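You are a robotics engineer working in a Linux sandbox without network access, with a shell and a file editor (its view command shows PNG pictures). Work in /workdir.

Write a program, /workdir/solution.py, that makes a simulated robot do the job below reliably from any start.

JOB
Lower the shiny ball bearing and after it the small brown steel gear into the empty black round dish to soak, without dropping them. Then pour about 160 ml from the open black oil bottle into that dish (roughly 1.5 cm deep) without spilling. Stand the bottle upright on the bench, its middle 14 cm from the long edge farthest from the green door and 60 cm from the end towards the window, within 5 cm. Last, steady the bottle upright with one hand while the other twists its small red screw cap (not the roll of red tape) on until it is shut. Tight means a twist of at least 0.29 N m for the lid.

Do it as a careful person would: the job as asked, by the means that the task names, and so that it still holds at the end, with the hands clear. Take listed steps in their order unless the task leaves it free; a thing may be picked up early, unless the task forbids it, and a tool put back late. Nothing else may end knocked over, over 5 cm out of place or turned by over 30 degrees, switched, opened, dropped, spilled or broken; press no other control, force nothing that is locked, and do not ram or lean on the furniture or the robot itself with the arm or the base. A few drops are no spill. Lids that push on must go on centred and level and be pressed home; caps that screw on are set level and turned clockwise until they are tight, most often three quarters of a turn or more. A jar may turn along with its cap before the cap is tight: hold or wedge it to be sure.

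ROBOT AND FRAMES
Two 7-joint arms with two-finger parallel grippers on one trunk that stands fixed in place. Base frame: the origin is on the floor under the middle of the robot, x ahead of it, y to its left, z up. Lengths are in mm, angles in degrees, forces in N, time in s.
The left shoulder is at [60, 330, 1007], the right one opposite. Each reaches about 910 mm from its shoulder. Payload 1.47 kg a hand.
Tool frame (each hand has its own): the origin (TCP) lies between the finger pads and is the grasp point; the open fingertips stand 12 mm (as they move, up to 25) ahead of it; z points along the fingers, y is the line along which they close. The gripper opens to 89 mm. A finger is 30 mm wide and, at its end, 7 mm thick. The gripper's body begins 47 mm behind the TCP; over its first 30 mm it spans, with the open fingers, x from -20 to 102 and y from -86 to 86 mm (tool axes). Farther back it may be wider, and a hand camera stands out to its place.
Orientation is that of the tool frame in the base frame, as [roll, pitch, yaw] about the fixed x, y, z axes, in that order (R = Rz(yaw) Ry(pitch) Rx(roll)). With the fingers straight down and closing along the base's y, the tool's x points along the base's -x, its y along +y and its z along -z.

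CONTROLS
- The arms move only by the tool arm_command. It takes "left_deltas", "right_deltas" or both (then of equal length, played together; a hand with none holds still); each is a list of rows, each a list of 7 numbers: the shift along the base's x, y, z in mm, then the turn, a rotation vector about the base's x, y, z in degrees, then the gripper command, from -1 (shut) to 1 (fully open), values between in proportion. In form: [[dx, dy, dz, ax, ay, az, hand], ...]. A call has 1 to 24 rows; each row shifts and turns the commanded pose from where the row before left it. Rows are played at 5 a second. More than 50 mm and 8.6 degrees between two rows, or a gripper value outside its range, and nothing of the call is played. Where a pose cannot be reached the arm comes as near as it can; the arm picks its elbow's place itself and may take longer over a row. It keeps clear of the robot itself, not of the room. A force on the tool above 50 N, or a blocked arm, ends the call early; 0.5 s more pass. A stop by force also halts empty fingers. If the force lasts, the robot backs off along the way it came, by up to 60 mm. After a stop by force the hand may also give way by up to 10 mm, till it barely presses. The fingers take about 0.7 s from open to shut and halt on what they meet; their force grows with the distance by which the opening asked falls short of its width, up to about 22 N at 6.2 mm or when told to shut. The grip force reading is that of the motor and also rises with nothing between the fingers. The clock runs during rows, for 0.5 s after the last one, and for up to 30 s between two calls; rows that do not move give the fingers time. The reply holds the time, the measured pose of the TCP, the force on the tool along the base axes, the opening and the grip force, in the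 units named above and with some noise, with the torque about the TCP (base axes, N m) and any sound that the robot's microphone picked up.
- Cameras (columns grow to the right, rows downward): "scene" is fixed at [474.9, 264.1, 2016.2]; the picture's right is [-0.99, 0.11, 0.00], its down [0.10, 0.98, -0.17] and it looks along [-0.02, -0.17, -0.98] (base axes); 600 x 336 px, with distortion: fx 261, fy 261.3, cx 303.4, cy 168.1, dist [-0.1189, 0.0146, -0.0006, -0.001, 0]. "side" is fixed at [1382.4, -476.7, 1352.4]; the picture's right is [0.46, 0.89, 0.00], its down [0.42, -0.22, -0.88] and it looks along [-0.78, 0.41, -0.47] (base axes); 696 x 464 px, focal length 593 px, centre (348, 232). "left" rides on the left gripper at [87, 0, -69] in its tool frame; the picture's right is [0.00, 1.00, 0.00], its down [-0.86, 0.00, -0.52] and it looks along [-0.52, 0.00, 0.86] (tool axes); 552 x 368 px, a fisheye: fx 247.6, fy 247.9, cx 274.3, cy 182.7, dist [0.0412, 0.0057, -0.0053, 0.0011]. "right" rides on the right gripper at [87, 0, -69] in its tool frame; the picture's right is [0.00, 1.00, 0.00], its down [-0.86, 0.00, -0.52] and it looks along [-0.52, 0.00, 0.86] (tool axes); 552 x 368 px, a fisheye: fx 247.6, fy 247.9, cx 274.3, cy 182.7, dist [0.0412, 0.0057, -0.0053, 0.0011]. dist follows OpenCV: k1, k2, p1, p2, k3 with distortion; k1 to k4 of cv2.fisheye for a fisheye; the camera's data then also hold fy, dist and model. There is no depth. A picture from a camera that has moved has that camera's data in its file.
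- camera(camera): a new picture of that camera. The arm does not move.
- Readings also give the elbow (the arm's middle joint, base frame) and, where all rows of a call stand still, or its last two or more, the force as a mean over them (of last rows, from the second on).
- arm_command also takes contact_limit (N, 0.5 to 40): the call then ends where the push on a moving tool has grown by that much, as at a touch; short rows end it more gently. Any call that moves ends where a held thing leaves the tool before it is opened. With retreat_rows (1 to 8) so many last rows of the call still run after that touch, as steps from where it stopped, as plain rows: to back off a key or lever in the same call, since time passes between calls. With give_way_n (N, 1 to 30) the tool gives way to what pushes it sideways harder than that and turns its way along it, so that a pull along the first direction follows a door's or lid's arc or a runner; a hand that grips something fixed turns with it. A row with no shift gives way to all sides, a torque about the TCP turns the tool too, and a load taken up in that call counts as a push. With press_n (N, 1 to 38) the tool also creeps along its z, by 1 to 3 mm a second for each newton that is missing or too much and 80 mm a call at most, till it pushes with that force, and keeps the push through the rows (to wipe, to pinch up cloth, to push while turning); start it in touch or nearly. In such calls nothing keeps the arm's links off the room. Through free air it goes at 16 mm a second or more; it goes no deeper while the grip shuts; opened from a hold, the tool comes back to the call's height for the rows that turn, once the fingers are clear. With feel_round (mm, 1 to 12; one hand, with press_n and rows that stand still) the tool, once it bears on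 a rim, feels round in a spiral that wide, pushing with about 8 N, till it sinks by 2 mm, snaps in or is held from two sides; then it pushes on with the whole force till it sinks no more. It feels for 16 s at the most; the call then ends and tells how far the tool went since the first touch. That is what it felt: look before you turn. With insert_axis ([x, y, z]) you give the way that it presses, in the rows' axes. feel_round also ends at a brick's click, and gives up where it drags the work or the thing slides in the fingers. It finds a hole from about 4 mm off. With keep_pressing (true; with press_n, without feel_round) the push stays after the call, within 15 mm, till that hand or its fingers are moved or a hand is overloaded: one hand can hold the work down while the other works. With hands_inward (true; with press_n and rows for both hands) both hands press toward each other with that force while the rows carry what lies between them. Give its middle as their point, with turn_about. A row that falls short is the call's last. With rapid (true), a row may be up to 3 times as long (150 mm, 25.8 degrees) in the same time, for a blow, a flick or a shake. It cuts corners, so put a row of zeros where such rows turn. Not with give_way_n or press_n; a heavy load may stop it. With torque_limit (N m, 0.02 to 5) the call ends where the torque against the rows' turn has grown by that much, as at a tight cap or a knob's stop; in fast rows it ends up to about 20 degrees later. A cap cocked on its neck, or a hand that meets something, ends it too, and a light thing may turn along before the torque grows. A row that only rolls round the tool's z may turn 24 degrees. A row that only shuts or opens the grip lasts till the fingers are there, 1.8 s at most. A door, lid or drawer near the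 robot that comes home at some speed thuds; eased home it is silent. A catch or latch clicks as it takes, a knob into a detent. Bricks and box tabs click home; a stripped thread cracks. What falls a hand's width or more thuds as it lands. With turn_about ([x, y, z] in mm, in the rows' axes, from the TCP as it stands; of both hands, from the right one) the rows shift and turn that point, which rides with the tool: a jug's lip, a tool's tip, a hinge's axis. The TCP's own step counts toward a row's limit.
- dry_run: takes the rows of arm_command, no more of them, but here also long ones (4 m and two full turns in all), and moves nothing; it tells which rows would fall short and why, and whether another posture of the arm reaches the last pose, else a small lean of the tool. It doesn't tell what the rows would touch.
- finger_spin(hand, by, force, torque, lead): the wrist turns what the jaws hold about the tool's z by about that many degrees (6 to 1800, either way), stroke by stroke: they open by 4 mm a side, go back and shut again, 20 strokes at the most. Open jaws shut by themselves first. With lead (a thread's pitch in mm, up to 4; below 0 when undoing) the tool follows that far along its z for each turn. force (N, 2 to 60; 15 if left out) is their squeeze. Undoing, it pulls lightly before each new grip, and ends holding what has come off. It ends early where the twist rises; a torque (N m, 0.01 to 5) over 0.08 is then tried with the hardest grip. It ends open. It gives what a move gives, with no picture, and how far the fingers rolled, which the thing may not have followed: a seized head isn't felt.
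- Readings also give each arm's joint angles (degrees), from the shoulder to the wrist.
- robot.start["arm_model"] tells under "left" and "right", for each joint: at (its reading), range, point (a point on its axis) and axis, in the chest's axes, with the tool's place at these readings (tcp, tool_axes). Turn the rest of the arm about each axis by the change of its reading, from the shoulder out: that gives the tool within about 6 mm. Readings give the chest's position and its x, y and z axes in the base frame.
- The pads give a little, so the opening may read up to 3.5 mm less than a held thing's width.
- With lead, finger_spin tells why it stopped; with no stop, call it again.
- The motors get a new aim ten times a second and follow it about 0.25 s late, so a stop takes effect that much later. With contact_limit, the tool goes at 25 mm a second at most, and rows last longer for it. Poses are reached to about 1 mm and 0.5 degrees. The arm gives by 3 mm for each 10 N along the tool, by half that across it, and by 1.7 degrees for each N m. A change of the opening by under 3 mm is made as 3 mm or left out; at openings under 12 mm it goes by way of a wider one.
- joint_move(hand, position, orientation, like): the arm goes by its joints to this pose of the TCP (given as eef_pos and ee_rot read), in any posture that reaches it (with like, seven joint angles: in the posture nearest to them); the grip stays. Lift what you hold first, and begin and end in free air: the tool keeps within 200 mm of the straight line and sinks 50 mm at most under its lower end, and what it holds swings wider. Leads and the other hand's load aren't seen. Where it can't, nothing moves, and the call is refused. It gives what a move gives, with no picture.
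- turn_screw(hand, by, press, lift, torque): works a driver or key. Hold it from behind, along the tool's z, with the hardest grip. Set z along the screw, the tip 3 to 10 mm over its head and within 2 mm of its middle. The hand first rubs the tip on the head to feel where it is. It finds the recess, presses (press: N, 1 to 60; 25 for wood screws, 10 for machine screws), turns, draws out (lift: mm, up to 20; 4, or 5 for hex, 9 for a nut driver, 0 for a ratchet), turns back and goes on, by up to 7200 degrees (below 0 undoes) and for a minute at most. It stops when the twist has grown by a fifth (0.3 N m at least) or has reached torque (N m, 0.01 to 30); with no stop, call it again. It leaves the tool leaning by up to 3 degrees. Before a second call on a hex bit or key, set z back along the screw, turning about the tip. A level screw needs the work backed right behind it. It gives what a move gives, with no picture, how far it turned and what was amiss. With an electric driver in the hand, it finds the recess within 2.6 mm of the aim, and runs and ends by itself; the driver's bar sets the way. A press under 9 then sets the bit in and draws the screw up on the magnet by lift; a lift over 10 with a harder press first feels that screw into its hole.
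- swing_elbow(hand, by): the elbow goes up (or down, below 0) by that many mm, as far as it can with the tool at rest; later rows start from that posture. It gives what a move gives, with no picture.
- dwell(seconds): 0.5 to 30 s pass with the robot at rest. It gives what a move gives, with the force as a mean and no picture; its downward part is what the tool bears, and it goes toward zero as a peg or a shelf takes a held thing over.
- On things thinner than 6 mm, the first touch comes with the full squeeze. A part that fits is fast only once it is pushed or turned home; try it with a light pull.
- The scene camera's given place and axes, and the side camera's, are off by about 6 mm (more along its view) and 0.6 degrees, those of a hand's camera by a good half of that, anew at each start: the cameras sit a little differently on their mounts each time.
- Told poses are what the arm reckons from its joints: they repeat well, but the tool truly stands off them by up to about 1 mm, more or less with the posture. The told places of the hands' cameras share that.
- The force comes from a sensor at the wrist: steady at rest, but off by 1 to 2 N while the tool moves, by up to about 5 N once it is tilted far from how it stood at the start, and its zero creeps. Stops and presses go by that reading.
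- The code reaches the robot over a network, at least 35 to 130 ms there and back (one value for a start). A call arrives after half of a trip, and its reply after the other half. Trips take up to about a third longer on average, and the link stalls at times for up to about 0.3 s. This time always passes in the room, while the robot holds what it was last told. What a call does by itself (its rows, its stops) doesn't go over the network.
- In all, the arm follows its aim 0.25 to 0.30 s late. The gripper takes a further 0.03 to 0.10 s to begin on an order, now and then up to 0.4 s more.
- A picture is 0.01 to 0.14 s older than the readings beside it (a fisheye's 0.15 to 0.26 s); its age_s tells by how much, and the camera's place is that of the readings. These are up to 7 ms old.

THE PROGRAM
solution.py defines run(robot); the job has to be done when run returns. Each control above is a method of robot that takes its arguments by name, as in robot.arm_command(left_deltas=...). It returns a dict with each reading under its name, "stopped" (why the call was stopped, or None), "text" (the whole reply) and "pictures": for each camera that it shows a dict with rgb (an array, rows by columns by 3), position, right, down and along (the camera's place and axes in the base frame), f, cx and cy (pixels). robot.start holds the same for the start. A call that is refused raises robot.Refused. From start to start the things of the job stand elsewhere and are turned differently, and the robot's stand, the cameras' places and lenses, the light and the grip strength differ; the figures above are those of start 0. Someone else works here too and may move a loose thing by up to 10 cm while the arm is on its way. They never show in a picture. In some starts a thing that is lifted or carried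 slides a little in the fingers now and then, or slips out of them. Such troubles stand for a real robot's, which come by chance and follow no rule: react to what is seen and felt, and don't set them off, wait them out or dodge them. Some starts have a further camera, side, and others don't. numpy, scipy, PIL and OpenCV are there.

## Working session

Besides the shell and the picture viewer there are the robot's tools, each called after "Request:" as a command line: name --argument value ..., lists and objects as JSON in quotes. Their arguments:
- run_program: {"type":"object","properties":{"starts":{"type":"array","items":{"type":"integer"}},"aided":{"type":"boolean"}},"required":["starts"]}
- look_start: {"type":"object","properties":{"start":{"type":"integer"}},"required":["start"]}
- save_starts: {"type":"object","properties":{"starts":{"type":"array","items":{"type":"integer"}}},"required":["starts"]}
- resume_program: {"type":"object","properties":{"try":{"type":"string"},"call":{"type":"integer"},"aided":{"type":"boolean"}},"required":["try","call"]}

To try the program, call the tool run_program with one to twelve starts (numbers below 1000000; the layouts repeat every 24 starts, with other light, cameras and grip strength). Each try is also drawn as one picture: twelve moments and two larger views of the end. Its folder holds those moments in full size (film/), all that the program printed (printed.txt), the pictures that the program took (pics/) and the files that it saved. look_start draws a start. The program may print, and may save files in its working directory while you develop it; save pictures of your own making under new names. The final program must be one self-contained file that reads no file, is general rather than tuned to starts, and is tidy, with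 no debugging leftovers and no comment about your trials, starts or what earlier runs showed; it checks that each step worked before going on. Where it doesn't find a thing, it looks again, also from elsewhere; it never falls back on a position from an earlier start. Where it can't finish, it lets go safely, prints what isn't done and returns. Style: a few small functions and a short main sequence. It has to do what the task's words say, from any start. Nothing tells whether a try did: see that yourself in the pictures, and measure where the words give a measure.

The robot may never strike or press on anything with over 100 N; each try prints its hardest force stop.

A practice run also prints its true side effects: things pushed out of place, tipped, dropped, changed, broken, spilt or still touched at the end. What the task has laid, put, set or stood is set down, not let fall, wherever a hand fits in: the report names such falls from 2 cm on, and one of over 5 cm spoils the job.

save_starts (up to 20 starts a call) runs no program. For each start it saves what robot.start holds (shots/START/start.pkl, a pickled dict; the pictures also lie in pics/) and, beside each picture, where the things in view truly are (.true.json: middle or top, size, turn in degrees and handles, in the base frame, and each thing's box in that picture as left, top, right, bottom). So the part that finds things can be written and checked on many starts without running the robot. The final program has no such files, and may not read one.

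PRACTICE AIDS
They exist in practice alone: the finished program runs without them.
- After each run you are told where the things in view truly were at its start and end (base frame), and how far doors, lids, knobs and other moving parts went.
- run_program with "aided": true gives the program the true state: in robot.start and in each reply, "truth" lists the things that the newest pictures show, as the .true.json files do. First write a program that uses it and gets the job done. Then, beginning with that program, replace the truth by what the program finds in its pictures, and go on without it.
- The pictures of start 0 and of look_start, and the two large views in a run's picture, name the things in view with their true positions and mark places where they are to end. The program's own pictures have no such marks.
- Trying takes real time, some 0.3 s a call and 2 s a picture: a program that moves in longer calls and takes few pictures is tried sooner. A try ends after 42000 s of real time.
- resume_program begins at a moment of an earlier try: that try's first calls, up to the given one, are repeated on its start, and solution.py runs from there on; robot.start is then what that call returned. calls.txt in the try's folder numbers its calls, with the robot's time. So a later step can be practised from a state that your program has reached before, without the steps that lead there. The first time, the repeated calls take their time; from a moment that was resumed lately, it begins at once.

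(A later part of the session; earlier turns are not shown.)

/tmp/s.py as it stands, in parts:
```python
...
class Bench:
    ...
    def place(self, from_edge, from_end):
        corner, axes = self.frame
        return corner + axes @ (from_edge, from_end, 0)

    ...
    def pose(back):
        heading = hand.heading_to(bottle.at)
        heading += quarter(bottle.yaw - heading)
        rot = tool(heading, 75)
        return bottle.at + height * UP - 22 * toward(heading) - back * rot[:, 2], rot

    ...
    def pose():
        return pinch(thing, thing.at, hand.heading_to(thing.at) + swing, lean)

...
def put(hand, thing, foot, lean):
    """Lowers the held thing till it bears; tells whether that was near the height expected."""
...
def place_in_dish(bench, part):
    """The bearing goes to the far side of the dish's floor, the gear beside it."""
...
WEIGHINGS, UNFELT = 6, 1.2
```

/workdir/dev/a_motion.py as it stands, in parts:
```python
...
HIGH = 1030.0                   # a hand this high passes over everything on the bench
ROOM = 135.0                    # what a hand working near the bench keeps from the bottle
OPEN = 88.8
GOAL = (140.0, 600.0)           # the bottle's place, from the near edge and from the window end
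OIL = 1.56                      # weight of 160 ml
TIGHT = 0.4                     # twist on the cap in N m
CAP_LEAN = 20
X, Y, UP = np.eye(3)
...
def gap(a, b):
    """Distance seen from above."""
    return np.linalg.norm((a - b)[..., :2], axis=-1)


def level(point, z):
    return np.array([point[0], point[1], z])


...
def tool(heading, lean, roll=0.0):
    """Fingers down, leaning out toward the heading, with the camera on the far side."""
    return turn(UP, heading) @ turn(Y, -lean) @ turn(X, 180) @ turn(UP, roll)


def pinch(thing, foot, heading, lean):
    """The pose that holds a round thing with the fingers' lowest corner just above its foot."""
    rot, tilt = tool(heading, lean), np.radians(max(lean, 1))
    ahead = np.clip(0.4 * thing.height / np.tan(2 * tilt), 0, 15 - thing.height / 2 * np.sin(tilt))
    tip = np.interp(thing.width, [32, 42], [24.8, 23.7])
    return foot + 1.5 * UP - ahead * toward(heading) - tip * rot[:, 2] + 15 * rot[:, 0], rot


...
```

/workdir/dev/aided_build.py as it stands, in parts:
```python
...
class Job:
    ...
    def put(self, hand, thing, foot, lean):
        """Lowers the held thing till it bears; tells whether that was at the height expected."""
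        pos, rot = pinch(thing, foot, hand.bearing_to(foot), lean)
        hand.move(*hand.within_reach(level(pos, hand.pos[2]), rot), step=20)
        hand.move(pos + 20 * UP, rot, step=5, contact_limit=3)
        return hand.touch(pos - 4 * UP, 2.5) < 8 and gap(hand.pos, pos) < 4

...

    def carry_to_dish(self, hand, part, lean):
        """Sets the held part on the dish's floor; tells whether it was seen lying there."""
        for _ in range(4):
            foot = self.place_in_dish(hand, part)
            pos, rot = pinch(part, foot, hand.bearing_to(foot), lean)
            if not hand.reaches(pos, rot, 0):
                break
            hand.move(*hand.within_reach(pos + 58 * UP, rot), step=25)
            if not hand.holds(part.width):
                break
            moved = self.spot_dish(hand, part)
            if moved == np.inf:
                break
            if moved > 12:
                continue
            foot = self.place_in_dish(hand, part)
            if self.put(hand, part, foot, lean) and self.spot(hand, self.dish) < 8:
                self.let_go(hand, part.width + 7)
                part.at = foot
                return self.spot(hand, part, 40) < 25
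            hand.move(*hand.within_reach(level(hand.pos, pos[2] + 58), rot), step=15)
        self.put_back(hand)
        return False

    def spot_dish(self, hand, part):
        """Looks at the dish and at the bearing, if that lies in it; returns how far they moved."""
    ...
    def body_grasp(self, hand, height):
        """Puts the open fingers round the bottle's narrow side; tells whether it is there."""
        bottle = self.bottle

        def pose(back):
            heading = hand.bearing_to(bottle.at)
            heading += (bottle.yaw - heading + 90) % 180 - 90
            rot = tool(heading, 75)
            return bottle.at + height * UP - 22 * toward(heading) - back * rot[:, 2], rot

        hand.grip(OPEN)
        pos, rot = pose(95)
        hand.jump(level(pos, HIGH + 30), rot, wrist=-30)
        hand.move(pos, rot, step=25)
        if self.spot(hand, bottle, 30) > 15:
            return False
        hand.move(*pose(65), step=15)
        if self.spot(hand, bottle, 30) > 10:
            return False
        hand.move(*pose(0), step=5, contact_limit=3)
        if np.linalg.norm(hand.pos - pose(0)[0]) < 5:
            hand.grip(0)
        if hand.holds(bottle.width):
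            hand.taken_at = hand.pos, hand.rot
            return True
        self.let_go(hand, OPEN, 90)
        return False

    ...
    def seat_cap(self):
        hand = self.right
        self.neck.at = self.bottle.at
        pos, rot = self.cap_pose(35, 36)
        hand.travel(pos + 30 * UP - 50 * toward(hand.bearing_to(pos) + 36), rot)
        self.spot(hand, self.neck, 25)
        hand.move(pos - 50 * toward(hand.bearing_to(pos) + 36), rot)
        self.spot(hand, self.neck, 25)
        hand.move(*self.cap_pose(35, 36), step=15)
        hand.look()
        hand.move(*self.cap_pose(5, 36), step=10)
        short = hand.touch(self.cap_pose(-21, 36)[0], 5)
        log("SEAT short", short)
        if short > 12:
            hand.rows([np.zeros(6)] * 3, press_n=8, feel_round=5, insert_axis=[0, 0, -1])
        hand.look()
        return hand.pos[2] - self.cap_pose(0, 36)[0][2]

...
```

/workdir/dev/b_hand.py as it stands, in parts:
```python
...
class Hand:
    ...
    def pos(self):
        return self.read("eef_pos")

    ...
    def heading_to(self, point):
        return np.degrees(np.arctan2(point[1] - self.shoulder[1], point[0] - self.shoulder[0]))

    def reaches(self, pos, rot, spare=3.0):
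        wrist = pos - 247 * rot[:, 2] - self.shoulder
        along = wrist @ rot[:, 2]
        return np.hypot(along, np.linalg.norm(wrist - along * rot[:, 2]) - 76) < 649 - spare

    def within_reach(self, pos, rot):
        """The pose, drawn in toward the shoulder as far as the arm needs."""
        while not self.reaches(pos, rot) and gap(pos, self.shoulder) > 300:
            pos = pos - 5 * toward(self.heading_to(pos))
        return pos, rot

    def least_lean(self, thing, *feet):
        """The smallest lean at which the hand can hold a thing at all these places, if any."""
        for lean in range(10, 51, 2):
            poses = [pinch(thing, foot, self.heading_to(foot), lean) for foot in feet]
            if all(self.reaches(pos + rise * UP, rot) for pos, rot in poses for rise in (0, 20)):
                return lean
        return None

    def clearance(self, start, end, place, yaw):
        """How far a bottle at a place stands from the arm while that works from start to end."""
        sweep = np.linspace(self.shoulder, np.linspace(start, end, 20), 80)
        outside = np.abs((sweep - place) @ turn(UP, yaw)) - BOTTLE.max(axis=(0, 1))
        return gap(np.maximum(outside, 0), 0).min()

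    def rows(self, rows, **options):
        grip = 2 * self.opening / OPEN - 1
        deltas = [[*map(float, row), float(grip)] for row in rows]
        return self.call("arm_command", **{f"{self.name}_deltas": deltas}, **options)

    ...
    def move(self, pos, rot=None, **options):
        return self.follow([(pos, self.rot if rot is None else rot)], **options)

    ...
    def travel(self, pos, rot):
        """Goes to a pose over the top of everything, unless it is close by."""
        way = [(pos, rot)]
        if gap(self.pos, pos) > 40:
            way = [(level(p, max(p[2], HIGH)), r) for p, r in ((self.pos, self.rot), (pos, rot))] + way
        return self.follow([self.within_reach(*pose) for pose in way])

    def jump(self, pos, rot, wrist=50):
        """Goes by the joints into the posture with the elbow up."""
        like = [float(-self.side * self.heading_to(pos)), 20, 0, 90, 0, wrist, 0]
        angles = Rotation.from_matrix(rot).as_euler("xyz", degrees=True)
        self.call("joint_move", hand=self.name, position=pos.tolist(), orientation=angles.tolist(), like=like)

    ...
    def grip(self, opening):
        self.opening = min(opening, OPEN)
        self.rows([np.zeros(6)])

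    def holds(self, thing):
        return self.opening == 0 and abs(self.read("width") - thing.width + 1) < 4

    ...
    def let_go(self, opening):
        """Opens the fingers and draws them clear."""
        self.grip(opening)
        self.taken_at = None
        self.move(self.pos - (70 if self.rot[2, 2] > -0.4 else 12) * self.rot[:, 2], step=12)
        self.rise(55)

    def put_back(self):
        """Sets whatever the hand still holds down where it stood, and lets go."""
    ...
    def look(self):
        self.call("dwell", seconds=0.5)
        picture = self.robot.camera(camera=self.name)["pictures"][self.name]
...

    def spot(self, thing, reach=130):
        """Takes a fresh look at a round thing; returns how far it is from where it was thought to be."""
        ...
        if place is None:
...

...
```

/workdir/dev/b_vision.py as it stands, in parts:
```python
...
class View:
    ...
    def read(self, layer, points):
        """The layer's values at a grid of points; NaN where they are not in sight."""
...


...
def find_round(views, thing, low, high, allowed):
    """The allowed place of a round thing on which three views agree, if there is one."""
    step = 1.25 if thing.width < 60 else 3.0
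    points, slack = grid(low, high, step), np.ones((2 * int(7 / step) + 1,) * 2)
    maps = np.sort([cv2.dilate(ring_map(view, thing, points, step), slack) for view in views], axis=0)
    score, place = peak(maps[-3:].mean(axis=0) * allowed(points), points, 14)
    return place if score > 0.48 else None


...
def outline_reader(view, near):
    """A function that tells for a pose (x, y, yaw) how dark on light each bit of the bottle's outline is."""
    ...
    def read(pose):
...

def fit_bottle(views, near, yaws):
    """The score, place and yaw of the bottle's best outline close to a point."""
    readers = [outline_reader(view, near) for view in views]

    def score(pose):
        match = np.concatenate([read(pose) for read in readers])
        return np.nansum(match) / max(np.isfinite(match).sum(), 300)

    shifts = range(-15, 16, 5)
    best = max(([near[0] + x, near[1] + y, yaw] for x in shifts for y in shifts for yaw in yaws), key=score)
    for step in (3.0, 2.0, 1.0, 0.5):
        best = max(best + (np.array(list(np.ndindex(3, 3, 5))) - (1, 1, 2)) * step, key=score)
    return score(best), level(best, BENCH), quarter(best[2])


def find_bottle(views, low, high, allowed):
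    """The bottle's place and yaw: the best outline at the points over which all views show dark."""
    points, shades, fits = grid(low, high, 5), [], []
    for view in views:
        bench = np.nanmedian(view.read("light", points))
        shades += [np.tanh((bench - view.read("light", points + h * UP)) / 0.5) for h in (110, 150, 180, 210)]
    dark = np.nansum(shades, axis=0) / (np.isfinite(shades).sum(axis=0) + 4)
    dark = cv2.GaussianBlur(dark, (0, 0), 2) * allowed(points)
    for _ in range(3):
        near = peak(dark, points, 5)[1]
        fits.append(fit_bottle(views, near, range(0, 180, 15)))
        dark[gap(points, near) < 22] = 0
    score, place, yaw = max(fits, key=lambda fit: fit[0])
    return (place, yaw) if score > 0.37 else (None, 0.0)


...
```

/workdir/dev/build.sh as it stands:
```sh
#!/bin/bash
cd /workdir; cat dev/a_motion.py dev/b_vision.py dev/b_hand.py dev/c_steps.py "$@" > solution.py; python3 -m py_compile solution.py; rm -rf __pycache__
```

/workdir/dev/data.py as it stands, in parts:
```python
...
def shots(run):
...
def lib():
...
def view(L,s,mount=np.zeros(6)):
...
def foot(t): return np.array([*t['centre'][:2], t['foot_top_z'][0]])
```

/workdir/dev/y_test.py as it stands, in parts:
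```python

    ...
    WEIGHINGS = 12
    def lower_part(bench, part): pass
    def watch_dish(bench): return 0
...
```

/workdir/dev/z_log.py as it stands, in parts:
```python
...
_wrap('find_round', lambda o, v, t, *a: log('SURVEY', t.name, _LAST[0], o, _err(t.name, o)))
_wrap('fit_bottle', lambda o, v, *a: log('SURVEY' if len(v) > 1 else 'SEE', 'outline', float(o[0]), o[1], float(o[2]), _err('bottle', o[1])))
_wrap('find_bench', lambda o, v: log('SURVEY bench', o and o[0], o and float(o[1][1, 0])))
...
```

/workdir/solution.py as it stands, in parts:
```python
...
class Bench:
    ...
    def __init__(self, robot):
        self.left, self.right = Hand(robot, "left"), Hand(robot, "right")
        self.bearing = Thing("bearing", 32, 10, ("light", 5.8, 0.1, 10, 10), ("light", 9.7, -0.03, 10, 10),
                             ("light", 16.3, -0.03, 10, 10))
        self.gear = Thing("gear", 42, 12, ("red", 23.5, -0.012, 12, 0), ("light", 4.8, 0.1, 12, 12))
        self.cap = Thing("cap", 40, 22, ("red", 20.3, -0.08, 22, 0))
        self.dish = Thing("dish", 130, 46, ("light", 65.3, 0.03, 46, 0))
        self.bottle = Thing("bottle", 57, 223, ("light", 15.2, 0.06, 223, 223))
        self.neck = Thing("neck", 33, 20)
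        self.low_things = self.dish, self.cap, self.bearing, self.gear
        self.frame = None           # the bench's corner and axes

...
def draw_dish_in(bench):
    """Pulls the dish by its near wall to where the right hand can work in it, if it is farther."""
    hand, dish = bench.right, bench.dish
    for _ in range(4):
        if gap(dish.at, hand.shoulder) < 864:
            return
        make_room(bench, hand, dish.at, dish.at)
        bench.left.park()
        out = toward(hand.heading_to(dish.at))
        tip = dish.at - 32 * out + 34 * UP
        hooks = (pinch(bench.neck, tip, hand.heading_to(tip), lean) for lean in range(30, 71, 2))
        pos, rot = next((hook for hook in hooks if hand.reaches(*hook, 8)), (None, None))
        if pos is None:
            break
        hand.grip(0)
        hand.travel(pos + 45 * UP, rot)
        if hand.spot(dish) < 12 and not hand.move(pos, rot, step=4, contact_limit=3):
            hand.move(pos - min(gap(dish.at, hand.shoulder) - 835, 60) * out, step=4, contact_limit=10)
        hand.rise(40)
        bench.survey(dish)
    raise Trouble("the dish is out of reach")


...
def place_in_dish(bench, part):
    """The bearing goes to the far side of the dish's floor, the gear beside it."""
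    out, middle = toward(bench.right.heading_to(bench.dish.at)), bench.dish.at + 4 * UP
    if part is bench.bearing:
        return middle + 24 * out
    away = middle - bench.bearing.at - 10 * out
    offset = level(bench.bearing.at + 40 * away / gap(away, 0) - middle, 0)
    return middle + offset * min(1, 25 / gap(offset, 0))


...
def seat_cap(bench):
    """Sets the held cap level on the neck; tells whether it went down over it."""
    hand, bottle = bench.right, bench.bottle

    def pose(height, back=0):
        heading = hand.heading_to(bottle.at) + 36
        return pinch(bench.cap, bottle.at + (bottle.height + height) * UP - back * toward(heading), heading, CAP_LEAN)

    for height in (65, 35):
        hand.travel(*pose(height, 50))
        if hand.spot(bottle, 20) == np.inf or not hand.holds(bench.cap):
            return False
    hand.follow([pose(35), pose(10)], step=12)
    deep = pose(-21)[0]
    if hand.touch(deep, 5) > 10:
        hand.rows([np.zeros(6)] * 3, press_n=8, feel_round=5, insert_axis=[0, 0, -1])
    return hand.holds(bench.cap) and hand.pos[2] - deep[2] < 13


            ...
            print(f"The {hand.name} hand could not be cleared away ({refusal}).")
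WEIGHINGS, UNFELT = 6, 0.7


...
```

View /workdir/v_dish2.png

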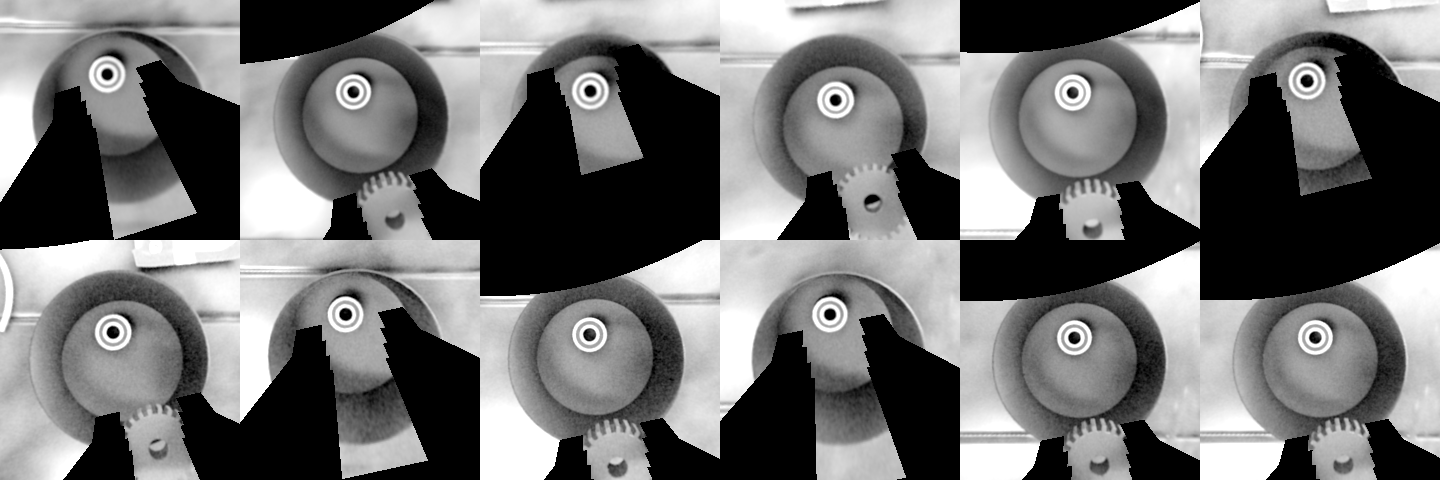

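```bash
cd /workdir; cat > dev/t_reach.py <<'EOF'
import sys; sys.path.insert(0,'dev')
from data import *
L=lib()
class R: start={}
B=L['Bench'](R); h=B.right
for d in range(800,876,5):
    B.dish.at=np.array([60+d,-330,750.]); f=L['place_in_dish'](B,B.bearing); B.bearing.at=f; g=L['place_in_dish'](B,B.gear)
    print(d,h.least_lean(B.bearing,f),h.least_lean(B.gear,g),end=' | ')
print()
EOF
python3 dev/t_reach.py
cat > dev/t_surv2.py <<'EOF'
import sys; sys.path.insert(0,'dev')
from data import *
import cv2
L=lib()
class R: start={}
B=L['Bench'](R)
for run in sorted(glob.glob('runs/013_*'))+sorted(glob.glob('runs/010_*')):
    S=shots(run)[:8]; V=[view(L,s) for s in S]; T={k:t for s in S for k,t in s['T'].items()}; o=[]
    for t in (B.dish,B.bearing,B.gear,B.cap):
        if t.name not in T: continue
        f=foot(T[t.name]); step=1.25 if t.width<60 else 3.; P=L['grid'](f-100,f+100,step); g=L['gap'](P,f)
        sc=[(L['ring_map'](v,t,P,step)*(g<14)).max() for v in V]
        o.append(f"{t.name[0]}({f[0]:.0f},{f[1]:.0f}) "+''.join(str(min(9,int(x*10))) for x in sc))
    print(run[-2:],*o)
EOF
python3 dev/t_surv2.py
```

```text
800 28 16 | 805 30 18 | 810 30 18 | 815 32 20 | 820 34 22 | 825 36 24 | 830 38 24 | 835 40 26 | 840 42 28 | 845 44 30 | 850 46 30 | 855 50 32 | 860 None 34 | 865 None 36 | 870 None 38 | 875 None 40 | 
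48 d(785,-95) 28604472 b(505,-246) 20353432 g(612,-182) 56888088 c(550,-150) 56773077
49 d(883,-101) 08502460 b(760,-168) 03805678 g(748,-247) 05808809 c(650,-100) 46786077
50 d(819,-201) 06503555 b(695,114) 53782250 g(661,-294) 00708808 c(600,-150) 46774067
52 d(858,-131) 06503451 b(736,-257) 01309838 g(672,-299) 00609808 c(600,-200) 00465677
56 d(792,-173) 06604555 b(649,-391) 00409808 g(599,-25) 76887088 c(550,-200) 45774577
58 d(730,-192) 26505556 b(630,-323) 00408707 g(575,-62) 70098098 c(550,-150) 45675077
62 d(891,-144) 05401550 b(738,-296) 00607745 g(637,-286) 00708808 c(650,-150) 02746077
64 d(869,-96) 06503460 b(745,110) 77780370 g(755,-300) 00809888 c(650,-150) 35775078
70 d(850,50) 37500340 b(585,46) 30883349 g(791,-208) 05808999 c(650,-100) 46786077
24 d(785,-95) 36604572 b(505,-246) 10333756 g(612,-182) 45789088 c(550,-150) 45763067
25 d(883,-101) 07502550 b(760,-168) 04808889 g(748,-247) 06809819 c(650,-100) 46886177
26 d(819,-201) 06603554 b(695,114) 73882280 g(661,-294) 00709808 c(600,-150) 46775078
27 d(846,-194) 06603454 b(572,-245) 21464525 g(520,-94) 50097089 c(600,-150) 46775067
28 d(858,-131) 07503451 b(736,-257) 03607736 g(672,-299) 00708808 c(600,-200) 00565577
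29 d(851,-58) 06503360 b(632,79) 70883378 g(657,-201) 06878089 c(600,-100) 46686076
30 d(744,-140) 36505564 b(547,3) 30783068 g(580,-260) 34778878 c(550,-150) 55774067
31 d(861,-48) 06403450 b(584,-4) 40884089 g(614,-311) 00809808 c(600,-150) 46885077
32 d(792,-173) 04603555 b(649,-391) 00509806 g(599,-25) 64887088 c(550,-200) 55774478
33 d(837,-193) 07603464 b(680,-176) 03808089 g(528,-178) 66889989 c(600,-200) 43776578
37 d(839,-147) 07504553 b(735,-9) 00814584 g(580,-285) 00779808 c(600,-150) 46775077
46 d(850,50) 36600440 b(585,46) 30883238 g(791,-208) 06808899 c(650,-100) 45886077
```

```bash
cd /workdir; cat > dev/t_surv3.py <<'EOF'
import sys; sys.path.insert(0,'dev')
from data import *
import cv2
L=lib()
class R: start={}
B=L['Bench'](R); D=[]; rows=[]
for run in sorted(glob.glob('runs/013_*'))+sorted(glob.glob('runs/010_*')):
    S=shots(run)[:8]; V=[view(L,s) for s in S]; T={k:t for s in S for k,t in s['T'].items()}; D.append((V,T))
    if run[-2:] in ('48','24','27','62'):
        f=foot(T['bearing']); P=L['grid'](f-30,f+30,0.4,760)
        rows.append(np.hstack([np.uint8(np.clip((np.nan_to_num(v.read('light',P))-2.8)*110,0,255))[::-1,::-1] for v in V]))
cv2.imwrite('v_b.png',np.vstack(rows))
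for r,hn in ((65.3,0),(65.3,8),(65.3,16),(65.3,24),(65.3,46),(64,8),(64,16)):
  for step,rise in ((3.,.03),(2.,.03),(3.,.02)):
    t=L['Thing']('d',130,46,('light',r,rise,46,hn)); o=[]
    for V,T in D:
        f=foot(T['dish']); P=L['grid'](f-100,f+100,step); slack=np.ones((2*int(7/step)+1,)*2)
        m=np.sort([cv2.dilate(L['ring_map'](v,t,P,step),slack) for v in V],axis=0)[-3:].mean(0); s,q=L['peak'](m,P,14); o.append((s,*(q-f)[:2]))
    o=np.array(o); print(r,hn,step,rise,f"min {o[:,0].min():.2f} mean {o[:,0].mean():.2f}",o[:,1:].mean(0),o[:,1:].std(0))
EOF
python3 dev/t_surv3.py
```

```text
65.3 0 3.0 0.03 min 0.55 mean 0.62 [ 1.4 -3.1] [2.7 4. ]
65.3 0 2.0 0.03 min 0.57 mean 0.67 [ 1.1 -2.3] [2.8 3.8]
65.3 0 3.0 0.02 min 0.61 mean 0.69 [ 1.4 -3.2] [2.9 4.9]
65.3 8 3.0 0.03 min 0.59 mean 0.64 [ 0.3 -1.1] [2.7 4.1]
65.3 8 2.0 0.03 min 0.63 mean 0.69 [ 0.4 -0.9] [2.7 4.2]
65.3 8 3.0 0.02 min 0.64 mean 0.70 [ 0.  -1.5] [2.8 4.6]
65.3 16 3.0 0.03 min 0.54 mean 0.61 [-1.2  2.4] [3.2 4.9]
65.3 16 2.0 0.03 min 0.60 mean 0.66 [-0.6  0.9] [2.9 4.6]
65.3 16 3.0 0.02 min 0.59 mean 0.69 [-2.3  3.5] [3.1 5.7]
65.3 24 3.0 0.03 min 0.56 mean 0.61 [-2.6  6.4] [3.3 5.1]
65.3 24 2.0 0.03 min 0.59 mean 0.65 [-1.5  3.2] [3.2 5.7]
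65.3 24 3.0 0.02 min 0.65 mean 0.71 [-4.3  8. ] [3.2 5.1]
65.3 46 3.0 0.03 min 0.55 mean 0.59 [-1.4  2. ] [3.4 5.9]
65.3 46 2.0 0.03 min 0.59 mean 0.64 [-0.4  0.3] [2.8 4.3]
65.3 46 3.0 0.02 min 0.61 mean 0.66 [-3.6  3.1] [3.8 7.1]
64 8 3.0 0.03 min 0.59 mean 0.66 [ 0.8 -1.2] [2.5 4.3]
64 8 2.0 0.03 min 0.65 mean 0.72 [ 0.6 -0.8] [2.5 4.2]
64 8 3.0 0.02 min 0.65 mean 0.71 [ 0.5 -1.7] [2.6 4.7]
64 16 3.0 0.03 min 0.55 mean 0.61 [ 0.  -0.4] [2.7 4.2]
64 16 2.0 0.03 min 0.59 mean 0.67 [-0.  -0.3] [2.5 3.8]
64 16 3.0 0.02 min 0.59 mean 0.66 [-1.1  0.5] [3.  4.9]
```

View /workdir/v_b.png

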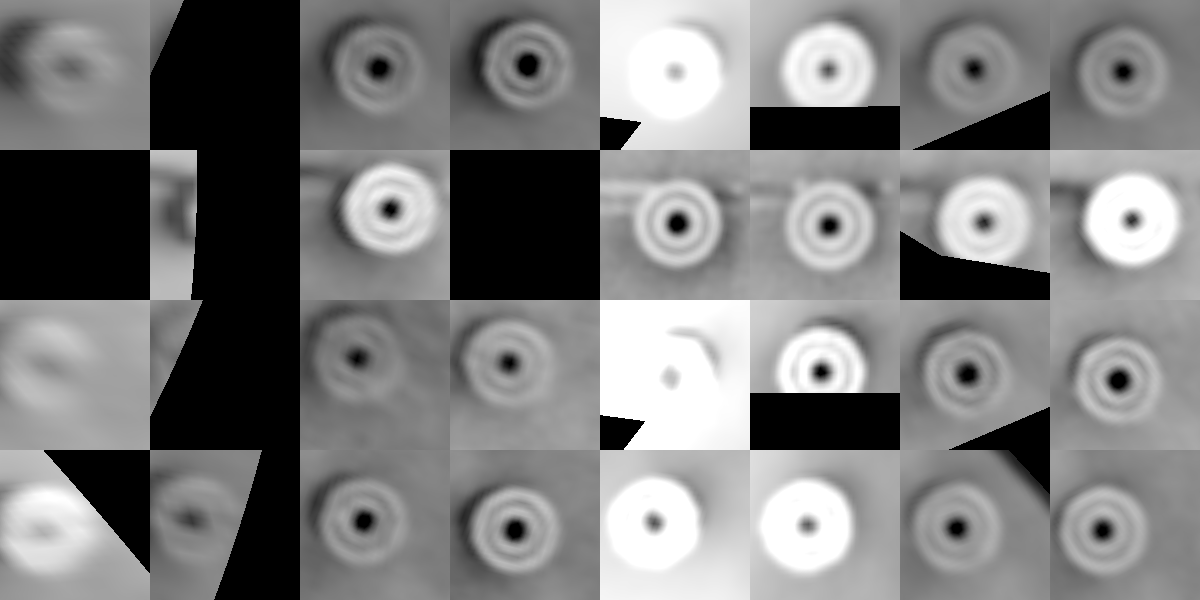

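```bash
cd /workdir; cat > dev/t_surv4.py <<'EOF'
import sys; sys.path.insert(0,'dev')
from data import *
from multiprocessing import Pool
import cv2
L=lib()
class R: start={}
B=L['Bench'](R); Th=L['Thing']
VAR=[('bearing',B.bearing.rings),
 ('bearing',(("light", 5.8, 0.1, 10, 10),("light", 16.3, -0.03, 10, 10))),
 ('bearing',(("light", 5, 0.1, 10, 10),("light", 16.3, -0.04, 10, 10))),
 ('bearing',(("light", 5, 0.1, 10, 10),("light", 9.7, -0.01, 10, 10),("light", 16.3, -0.03, 10, 10))),
 ('dish',(("light",65,0.03,46,8),)),('dish',(("light",65,0.022,46,8),)),('gear',B.gear.rings),('cap',B.cap.rings)]
def one(run):
    S=shots(run)[:8]; V=[view(L,s) for s in S]; T={k:t for s in S for k,t in s['T'].items()}; o=[]
    B.frame=L['find_bench'](V); ends=np.array([B.place(a,b) for a in (-70,540) for b in (0,1250)])
    for name,rings in VAR:
        t=Th(name,getattr(B,name).width,0,*rings); step=1.25 if t.width<60 else 2.
        P=L['grid'](ends.min(0),ends.max(0),step); slack=np.ones((2*int(7/step)+1,)*2); f=foot(T[name]); g=L['gap'](P,f); d=P[...,0]-B.frame[0][0]
        ok=(d>50)&(d<470)&(L['gap'](P,foot(T['bottle']))>85) if name=='dish' else (d>0)&(d<420)
        m=np.sort([cv2.dilate(L['ring_map'](v,t,P,step),slack) for v in V],axis=0)[-3:].mean(0)*ok
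        fm=m*(g>30); o.append(((m*(g<15)).max(),fm.max(),*P[np.unravel_index(fm.argmax(),fm.shape)][:2]))
    return o
runs=sorted(glob.glob('runs/013_*'))+sorted(glob.glob('runs/010_*'))[:6]
with Pool(2) as P: O=np.array(P.map(one,runs))
for i,v in enumerate(VAR):
    o=O[:,i]; k=np.argsort(-o[:,1])[:3]
    print(v,'\n   true',np.sort(o[:,0])[:5]*100,'false',[(runs[j][-2:],round(o[j,1],2),int(o[j,2]),int(o[j,3])) for j in k])
EOF
time python3 dev/t_surv4.py
```

```text
('bearing', (('light', 5.8, 0.1, 10, 10), ('light', 9.7, -0.03, 10, 10), ('light', 16.3, -0.03, 10, 10))) 
   true [43.7 59.3 63.  69.1 72. ] false [('64', np.float64(0.38), 803, 414), ('58', np.float64(0.35), 647, 386), ('24', np.float64(0.35), 555, 201)]
('bearing', (('light', 5.8, 0.1, 10, 10), ('light', 16.3, -0.03, 10, 10))) 
   true [72.9 80.4 81.1 84.2 84.5] false [('29', np.float64(0.6), 656, -195), ('56', np.float64(0.59), 599, -30), ('25', np.float64(0.58), 747, -251)]
('bearing', (('light', 5, 0.1, 10, 10), ('light', 16.3, -0.04, 10, 10))) 
   true [76.4 82.1 83.6 87.3 88. ] false [('29', np.float64(0.6), 656, -195), ('56', np.float64(0.57), 599, -31), ('25', np.float64(0.56), 747, -251)]
('bearing', (('light', 5, 0.1, 10, 10), ('light', 9.7, -0.01, 10, 10), ('light', 16.3, -0.03, 10, 10))) 
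   true [58.8 76.6 77.4 85.4 86. ] false [('64', np.float64(0.41), 792, 427), ('26', np.float64(0.4), 609, 382), ('24', np.float64(0.4), 554, 201)]
('dish', (('light', 65, 0.03, 46, 8),)) 
   true [64.8 64.8 67.  67.2 67.6] false [('27', np.float64(0.39), 835, -166), ('58', np.float64(0.37), 728, -162), ('26', np.float64(0.36), 809, -172)]
('dish', (('light', 65, 0.022, 46, 8),)) 
   true [68.2 69.5 70.6 70.7 71.4] false [('27', np.float64(0.46), 835, -166), ('26', np.float64(0.43), 809, -172), ('58', np.float64(0.43), 728, -162)]
('gear', (('red', 23.5, -0.012, 12, 0), ('light', 4.8, 0.1, 12, 12))) 
   true [86.1 86.5 86.8 86.9 87. ] false [('56', np.float64(0.45), 804, 472), ('58', np.float64(0.43), 804, 526), ('48', np.float64(0.42), 806, 530)]
('cap', (('red', 20.3, -0.08, 22, 0),)) 
   true [71.7 71.8 73.5 73.7 74.4] false [('58', np.float64(0.43), 554, -120), ('29', np.float64(0.4), 610, -71), ('24', np.float64(0.38), 563, -122)]
real	2m28.690s
user	4m20.870s
sys	0m11.678s
```

```bash
cd /workdir; python3 - <<'EOF'
def sub(p, old, new):
    s=open(p).read(); assert s.count(old)==1,(p,old,s.count(old)); open(p,'w').write(s.replace(old,new))
c='dev/c_steps.py'; v='dev/b_vision.py'
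sub(c,'("light", 5.8, 0.1, 10, 10), ("light", 9.7, -0.03, 10, 10)','("light", 5.4, 0.1, 10, 10), ("light", 9.7, -0.01, 10, 10)')
sub(c,'("light", 65.3, 0.03, 46, 0)','("light", 65.3, 0.03, 46, 8)')
sub(v,'step = 1.25 if thing.width < 60 else 3.0','step = 1.25 if thing.width < 60 else 2.0')
sub(v,'''def fit_bottle(views, near, yaws):
    """The score, place and yaw of the bottle's best outline close to a point."""
    readers = [outline_reader(view, near) for view in views]

    def score(pose):
        match = np.concatenate([read(pose) for read in readers])
        return np.nansum(match) / max(np.isfinite(match).sum(), 300)

    shifts = range(-15, 16, 5)
    best = max(([near[0] + x, near[1] + y, yaw] for x in shifts for y in shifts for yaw in yaws), key=score)
    for step in (3.0, 2.0, 1.0, 0.5):
        best = max(best + (np.array(list(np.ndindex(3, 3, 5))) - (1, 1, 2)) * step, key=score)
''','''def fit_bottle(views, near, yaws, slack):
    """The score, place and yaw of the bottle's best outline within some slack of a point."""
    readers = [outline_reader(view, near) for view in views]

    def score(pose):
        match = np.concatenate([read(pose) for read in readers])
        return np.nansum(match) / max(np.isfinite(match).sum(), 300)

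    shifts = range(-slack, slack + 1, 5)
    best = max(([near[0] + x, near[1] + y, yaw] for x in shifts for y in shifts for yaw in yaws), key=score)
    nudges = (np.array(list(np.ndindex(3, 3, 5))) - (1, 1, 2)) * (slack / 15, slack / 15, 1)
    for step in (3.0, 2.0, 1.0, 0.5):
        best = max(best + nudges * step, key=score)
''')
sub(v,'fit_bottle(views, near, range(0, 180, 15))','fit_bottle(views, near, range(0, 180, 15), 15)')
sub(c,'''    hand.grip(OPEN)
    hand.jump(level(pose(70)[0], HIGH + 30), pose(70)[1], wrist=-30)
    for rise in (240 - height, 0):
        hand.move(pose(70)[0] + rise * UP, pose(70)[1], step=18)
        score, place, yaw = fit_bottle([hand.look()], bottle.at, bottle.yaw + np.arange(-20, 21, 5))
        if score < 0.45 or gap(place, bottle.at) > 14:
            return False
    bottle.at, bottle.yaw = place, yaw
    hand.move(*pose(65), step=10)
''','''    pos, rot = pose(70)
    hand.grip(OPEN)
    hand.jump(level(pos, HIGH + 30), rot, wrist=-30)
    hand.move(pos + (240 - height) * UP, rot, step=18)
    if hand.spot(bottle, 30) > 20:
        return False
    score, _, bottle.yaw = fit_bottle([hand.look()], bottle.at, bottle.yaw + np.arange(-15, 16, 3), 0)
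    if score < 0.35:
        return False
    hand.move(*pose(70), step=15)
''')
sub(c,'''    hand.move(*hand.within_reach(level(pos, hand.pos[2]), rot), step=20)
    if not hand.holds(thing)''','''    hand.move(*hand.within_reach(pos + 60 * UP, rot), step=20)
    if not hand.holds(thing)''')
sub(c,'if gap(dish.at, hand.shoulder) < 864:','if gap(dish.at, hand.shoulder) < DISH_REACH:')
sub(c,'min(gap(dish.at, hand.shoulder) - 835, 60)','min(gap(dish.at, hand.shoulder) + 30 - DISH_REACH, 60)')
sub(c,'return middle + 24 * out','return middle + min(24, DISH_REACH + 19 - gap(middle, bench.right.shoulder)) * out')
s=open(c).read(); a=s.index('def carry_to_dish'); b=s.index('def lower_part')
s=s[:a]+'''def spot_dish(bench, lean):
    """Looks down into the dish past the right hand's fingers; returns how far it has moved."""
    hand, dish = bench.right, bench.dish
    rot = tool(hand.heading_to(dish.at), lean)
    hand.move(*hand.within_reach(dish.at + dish.height * UP - rot @ (50, 0, 125), rot), step=25)
    return hand.spot(dish)


def carry_to_dish(bench, part, lean):
    """Sets the held part on the dish's floor; tells whether it was then seen lying there."""
    hand, dish, bearing = bench.right, bench.dish, bench.bearing
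    for _ in range(4):
        moved = spot_dish(bench, lean)
        if moved == np.inf or not hand.holds(part) or gap(dish.at, hand.shoulder) > DISH_REACH + 6:
            break
        if hand.clearance(hand.pos, dish.at, bench.bottle.at, bench.bottle.yaw) < ROOM - 20:
            break
        if part is not bearing:
            bearing.at = place_in_dish(bench, bearing)
            hand.spot(bearing, 70)
        foot = place_in_dish(bench, part)
        if not hand.reaches(*pinch(part, foot, hand.heading_to(foot), lean), -3):
            break
        if moved < 15:
            if not put(hand, part, foot, lean):
                break
            hand.let_go(part.width + 7)
            part.at = foot
            return spot_dish(bench, lean) + hand.spot(part, 30) < 30
    hand.put_back()
    return False


'''+s[b:]
s=s.replace("WEIGHINGS, UNFELT = 6, 0.7\n","")
open(c,'w').write(s)
sub('dev/a_motion.py','OPEN = 88.8\n','DISH_REACH = 858.0              # the right hand can work in the dish this far from its shoulder\nOPEN = 88.8\n')
sub('dev/a_motion.py','TIGHT = 0.4 ','WEIGHINGS, UNFELT = 6, 0.7\nTIGHT = 0.4 ')
EOF
sed -i "s/_wrap('fit_bottle', lambda o, v, \*a:/_wrap('fit_bottle', lambda o, v, *a:/" dev/z_log.py
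python3 dev/t_reach.py; for s in 48 64; do grep -E "seat_cap|twist_cap|lift_off" runs/013_start$s/log.txt | grep -v ^SEE | sed -E 's/cap_bottle\///; s/ q [-0-9 ]*//; s/rt[0-9]+ //' | cut -c1-190 | sed -n '4,12p;$p'; done
```

```text
800 28 16 | 805 30 18 | 810 30 18 | 815 32 20 | 820 34 22 | 825 36 24 | 830 38 24 | 835 40 26 | 840 42 28 | 845 44 30 | 850 46 30 | 855 48 32 | 860 48 32 | 865 48 32 | 870 48 34 | 875 48 36 | 
280 t408.6 r seat_cap/touch p 588.5 -14.7 1002.5 F -1.1 0.4 0.7 M -0.07 -0.16 -0.05 w 39.1stopped in row 7 (right hand): the force on the tool changed by as much as was asked; the commanded 
281 t417.1 r seat_cap p 588.8 -10.2 987.3 F -1.3 -0.4 0.5 M -0.01 -0.18 -0.06 w 39.1the right tool went since the first touch: [-0.2, 3.9, -15.0] stopped in row 3 (right hand): it sank and b
OK seat_cap
282 t422.5 r twist_cap p 589.7 -9.0 986.6 F -1.8 -0.7 -1.5 M -0.19 0.02 -0.01 w 39.1
283 t423.5 r twist_cap/grip p 589.9 -8.5 987.1 F 0.1 0.4 0.7 M -0.08 0.03 -0.02 w 52.5
284 t426.3 r twist_cap p 589.0 -10.9 986.0 F -1.2 0.2 -0.4 M -0.02 -0.19 -0.06 w 52.5
285 t427.3 r twist_cap/grip p 589.1 -10.9 986.4 F -0.1 0.0 0.0 M -0.04 -0.19 -0.05 w 39.7
286 t432.7 r twist_cap p 589.2 -9.3 985.8 F 0.2 -1.3 0.9 M -0.25 -0.08 -0.01 w 39.7
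287 t433.7 r twist_cap/grip p 588.7 -8.2 985.8 F -0.1 0.7 0.7 M -0.12 0.0 -0.04 w 52.5
302 t465.1 r lift_off/park/jump p 560.4 -469.1 1080.1 F 0.0 0.6 -0.2 M -0.09 -0.01 -0.01 w 67.3
254 t415.4 r seat_cap/touch p 689.6 -20.9 1001.7 F 0.7 0.4 -0.3 M -0.03 0.06 0.02 w 39.5stopped in row 8 (right hand): the force on the tool changed by as much as was asked; the commanded po
255 t424.3 r seat_cap p 691.4 -18.6 986.3 F 0.8 -0.2 -0.5 M -0.01 0.14 0.05 w 39.5the right tool went since the first touch: [1.9, 2.4, -15.4] stopped in row 3 (right hand): it sank and bear
OK seat_cap
256 t429.8 r twist_cap p 689.9 -16.2 985.8 F 0.7 1.9 -1.2 M 0.24 -0.03 0.02 w 39.5
257 t430.9 r twist_cap/grip p 690.0 -16.9 986.1 F 0.5 0.4 -1.1 M -0.08 0.03 -0.03 w 52.5
258 t433.7 r twist_cap p 691.3 -18.7 984.9 F 0.5 0.5 -0.7 M -0.05 0.06 0.02 w 52.5
259 t435.3 r twist_cap/grip p 691.3 -18.9 984.9 F 0.4 0.5 -0.9 M -0.03 0.06 0.01 w 39.5
260 t440.7 r twist_cap p 689.4 -16.9 984.6 F 0.9 1.3 -0.6 M 0.01 0.01 0.01 w 39.5
261 t441.8 r twist_cap/grip p 689.5 -17.2 984.7 F 0.3 0.2 -0.6 M -0.04 0.03 -0.01 w 52.5
276 t474.1 r lift_off/park/jump p 561.2 -468.8 1080.0 F 0.6 0.3 -0.5 M -0.06 0.09 -0.01 w 67.2
```

```bash
cd /workdir; cat > dev/t_cap.py <<'EOF'
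import sys; sys.path.insert(0,'dev')
from data import *
import cv2
L=lib()
class R: start={}
B=L['Bench'](R); cap=B.cap
last=[0]; pk=L['peak']
def peak(*a):
    o=pk(*a); last[0]=o[0]; return o
L['peak']=peak; ims=[]
for run in sorted(glob.glob('runs/013_*')):
    S=shots(run); m=[s['mount'] for s in S if s['cam']=='right'][-1]
    for s in [s for s in S if 'seat_cap' in s['tag']]:
        V=view(L,s,m); p0,r0=L['pinch'](cap,np.zeros(3),0,20); foot_=V.pos+V.rot@(r0.T@-p0)
        hd=np.degrees(np.arctan2(V.rot[1,0],V.rot[0,0])); A=L['turn'](L['UP'],hd).T
        tc=foot(s['T']['cap']); tb=foot(s['T']['bottle']); qc=L['find_near'](V,cap,foot_,12); sc=last[0]; qb=L['find_near'](V,B.bottle,tb,20)
        print(run[-2:],'true cap-assumed',A@(tc-foot_),'tilt',s['T']['cap']['tilt'],f'seen {sc:.2f}',None if qc is None else (A@(qc-tc))[:2],f'mouth {last[0]:.2f}',(A@(qb-tb))[:2], s['T']['cap']['centre'])
        ims.append(cv2.imread(s['file']))
cv2.imwrite('v_cap.png',np.vstack([np.hstack(ims[0:6:2]),np.hstack(ims[1:6:2])]))
EOF
python3 dev/t_cap.py; grep -E "seat_cap" runs/013_start50/log.txt | tail -3 | cut -c1-250
```

```text
48 true cap-assumed [-1.5  1.3 -0.5] tilt 0 seen 0.60 [ 1. -2.] mouth 0.86 [-2.1 -1.6] [560.0, -47.0, 1048.0]
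48 true cap-assumed [-1.1  0.4 -0.7] tilt 1 seen 0.62 [ 1.1 -1.6] mouth 0.79 [-1.8 -2. ] [569.0, -56.0, 1019.0]
50 true cap-assumed [-1.   0.1 -1. ] tilt 1 seen 0.72 [1.5 1.1] mouth 0.82 [-1.1  0.7] [611.0, -44.0, 1049.0]
50 true cap-assumed [-0.7  0.3  0.1] tilt 0 seen 0.74 [1.1 0.8] mouth 0.68 [ 2.7 -0.3] [618.0, -50.0, 1019.0]
64 true cap-assumed [-0.3  0.6 -0.5] tilt 0 seen 0.59 [ 0.2 -2.1] mouth 0.78 [-3.  -0.4] [661.0, -57.0, 1050.0]
64 true cap-assumed [-0.6  0.9  0.5] tilt 0 seen 0.62 [-0.2 -1.6] mouth 0.83 [-3.7 -0.4] [667.0, -60.0, 1019.0]
262 rt721 t401.1 r cap_bottle/seat_cap p 640.2 -7.9 1011.9 F 0.4 -0.3 -0.2 M 0.05 0.03 0.03 w 39.5 q 7 28 25 81 2 58 -39
263 rt729 t404.5 r cap_bottle/seat_cap/touch p 639.2 -7.7 986.6 F 0.3 -0.4 0.2 M 0.03 0.01 0.02 w 39.5 q 6 28 24 85 2 54 -39 stopped in row 13 (right hand): the force on the tool changed by as much as was asked; the commanded pose now lies on the row
OK seat_cap
```

View /workdir/v_cap.png

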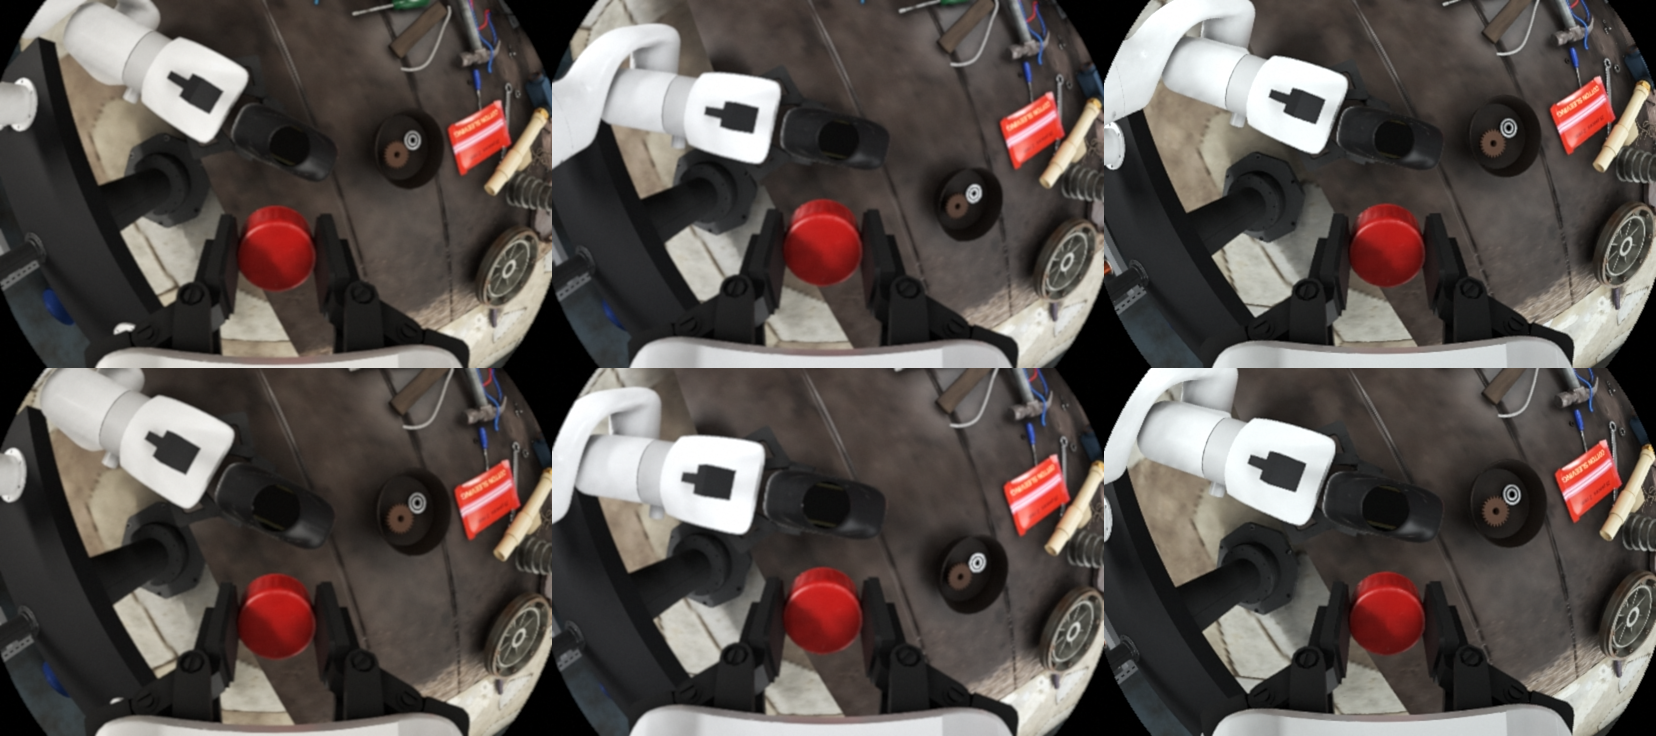

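```bash
cd /workdir; cat > dev/ed.py <<'EOF'
def sub(p, old, new):
    p={'a':'dev/a_motion.py','v':'dev/b_vision.py','h':'dev/b_hand.py','c':'dev/c_steps.py'}.get(p,p)
    s=open(p).read(); assert s.count(old)==1,(p,old,s.count(old)); open(p,'w').write(s.replace(old,new))
def between(p, first, last, new):
    p={'a':'dev/a_motion.py','v':'dev/b_vision.py','h':'dev/b_hand.py','c':'dev/c_steps.py'}.get(p,p)
    s=open(p).read(); a=s.index(first); b=s.index(last,a); open(p,'w').write(s[:a]+new+s[b:])
EOF
python3 - <<'EOF'
import sys; sys.path.insert(0,'dev')
from ed import *
sub('c','''    for height in (65, 35):
        hand.travel(*pose(height, 50))
        if hand.spot(bottle, 20) == np.inf or not hand.holds(bench.cap):
            return False
''','''    places = []
    for aside in (-60, 60):
        pos, rot = pose(45, 50)
        hand.travel(pos + aside * rot[:, 1], rot)
        if hand.spot(bottle, 20) == np.inf or not hand.holds(bench.cap):
            return False
        places.append(bottle.at)
    bottle.at = np.mean(places, axis=0)
''')
sub('c','feel_round=5','feel_round=6')
EOF
dev/build.sh dev/z_log.py dev/y_test.py
```

```text
(no output)
```

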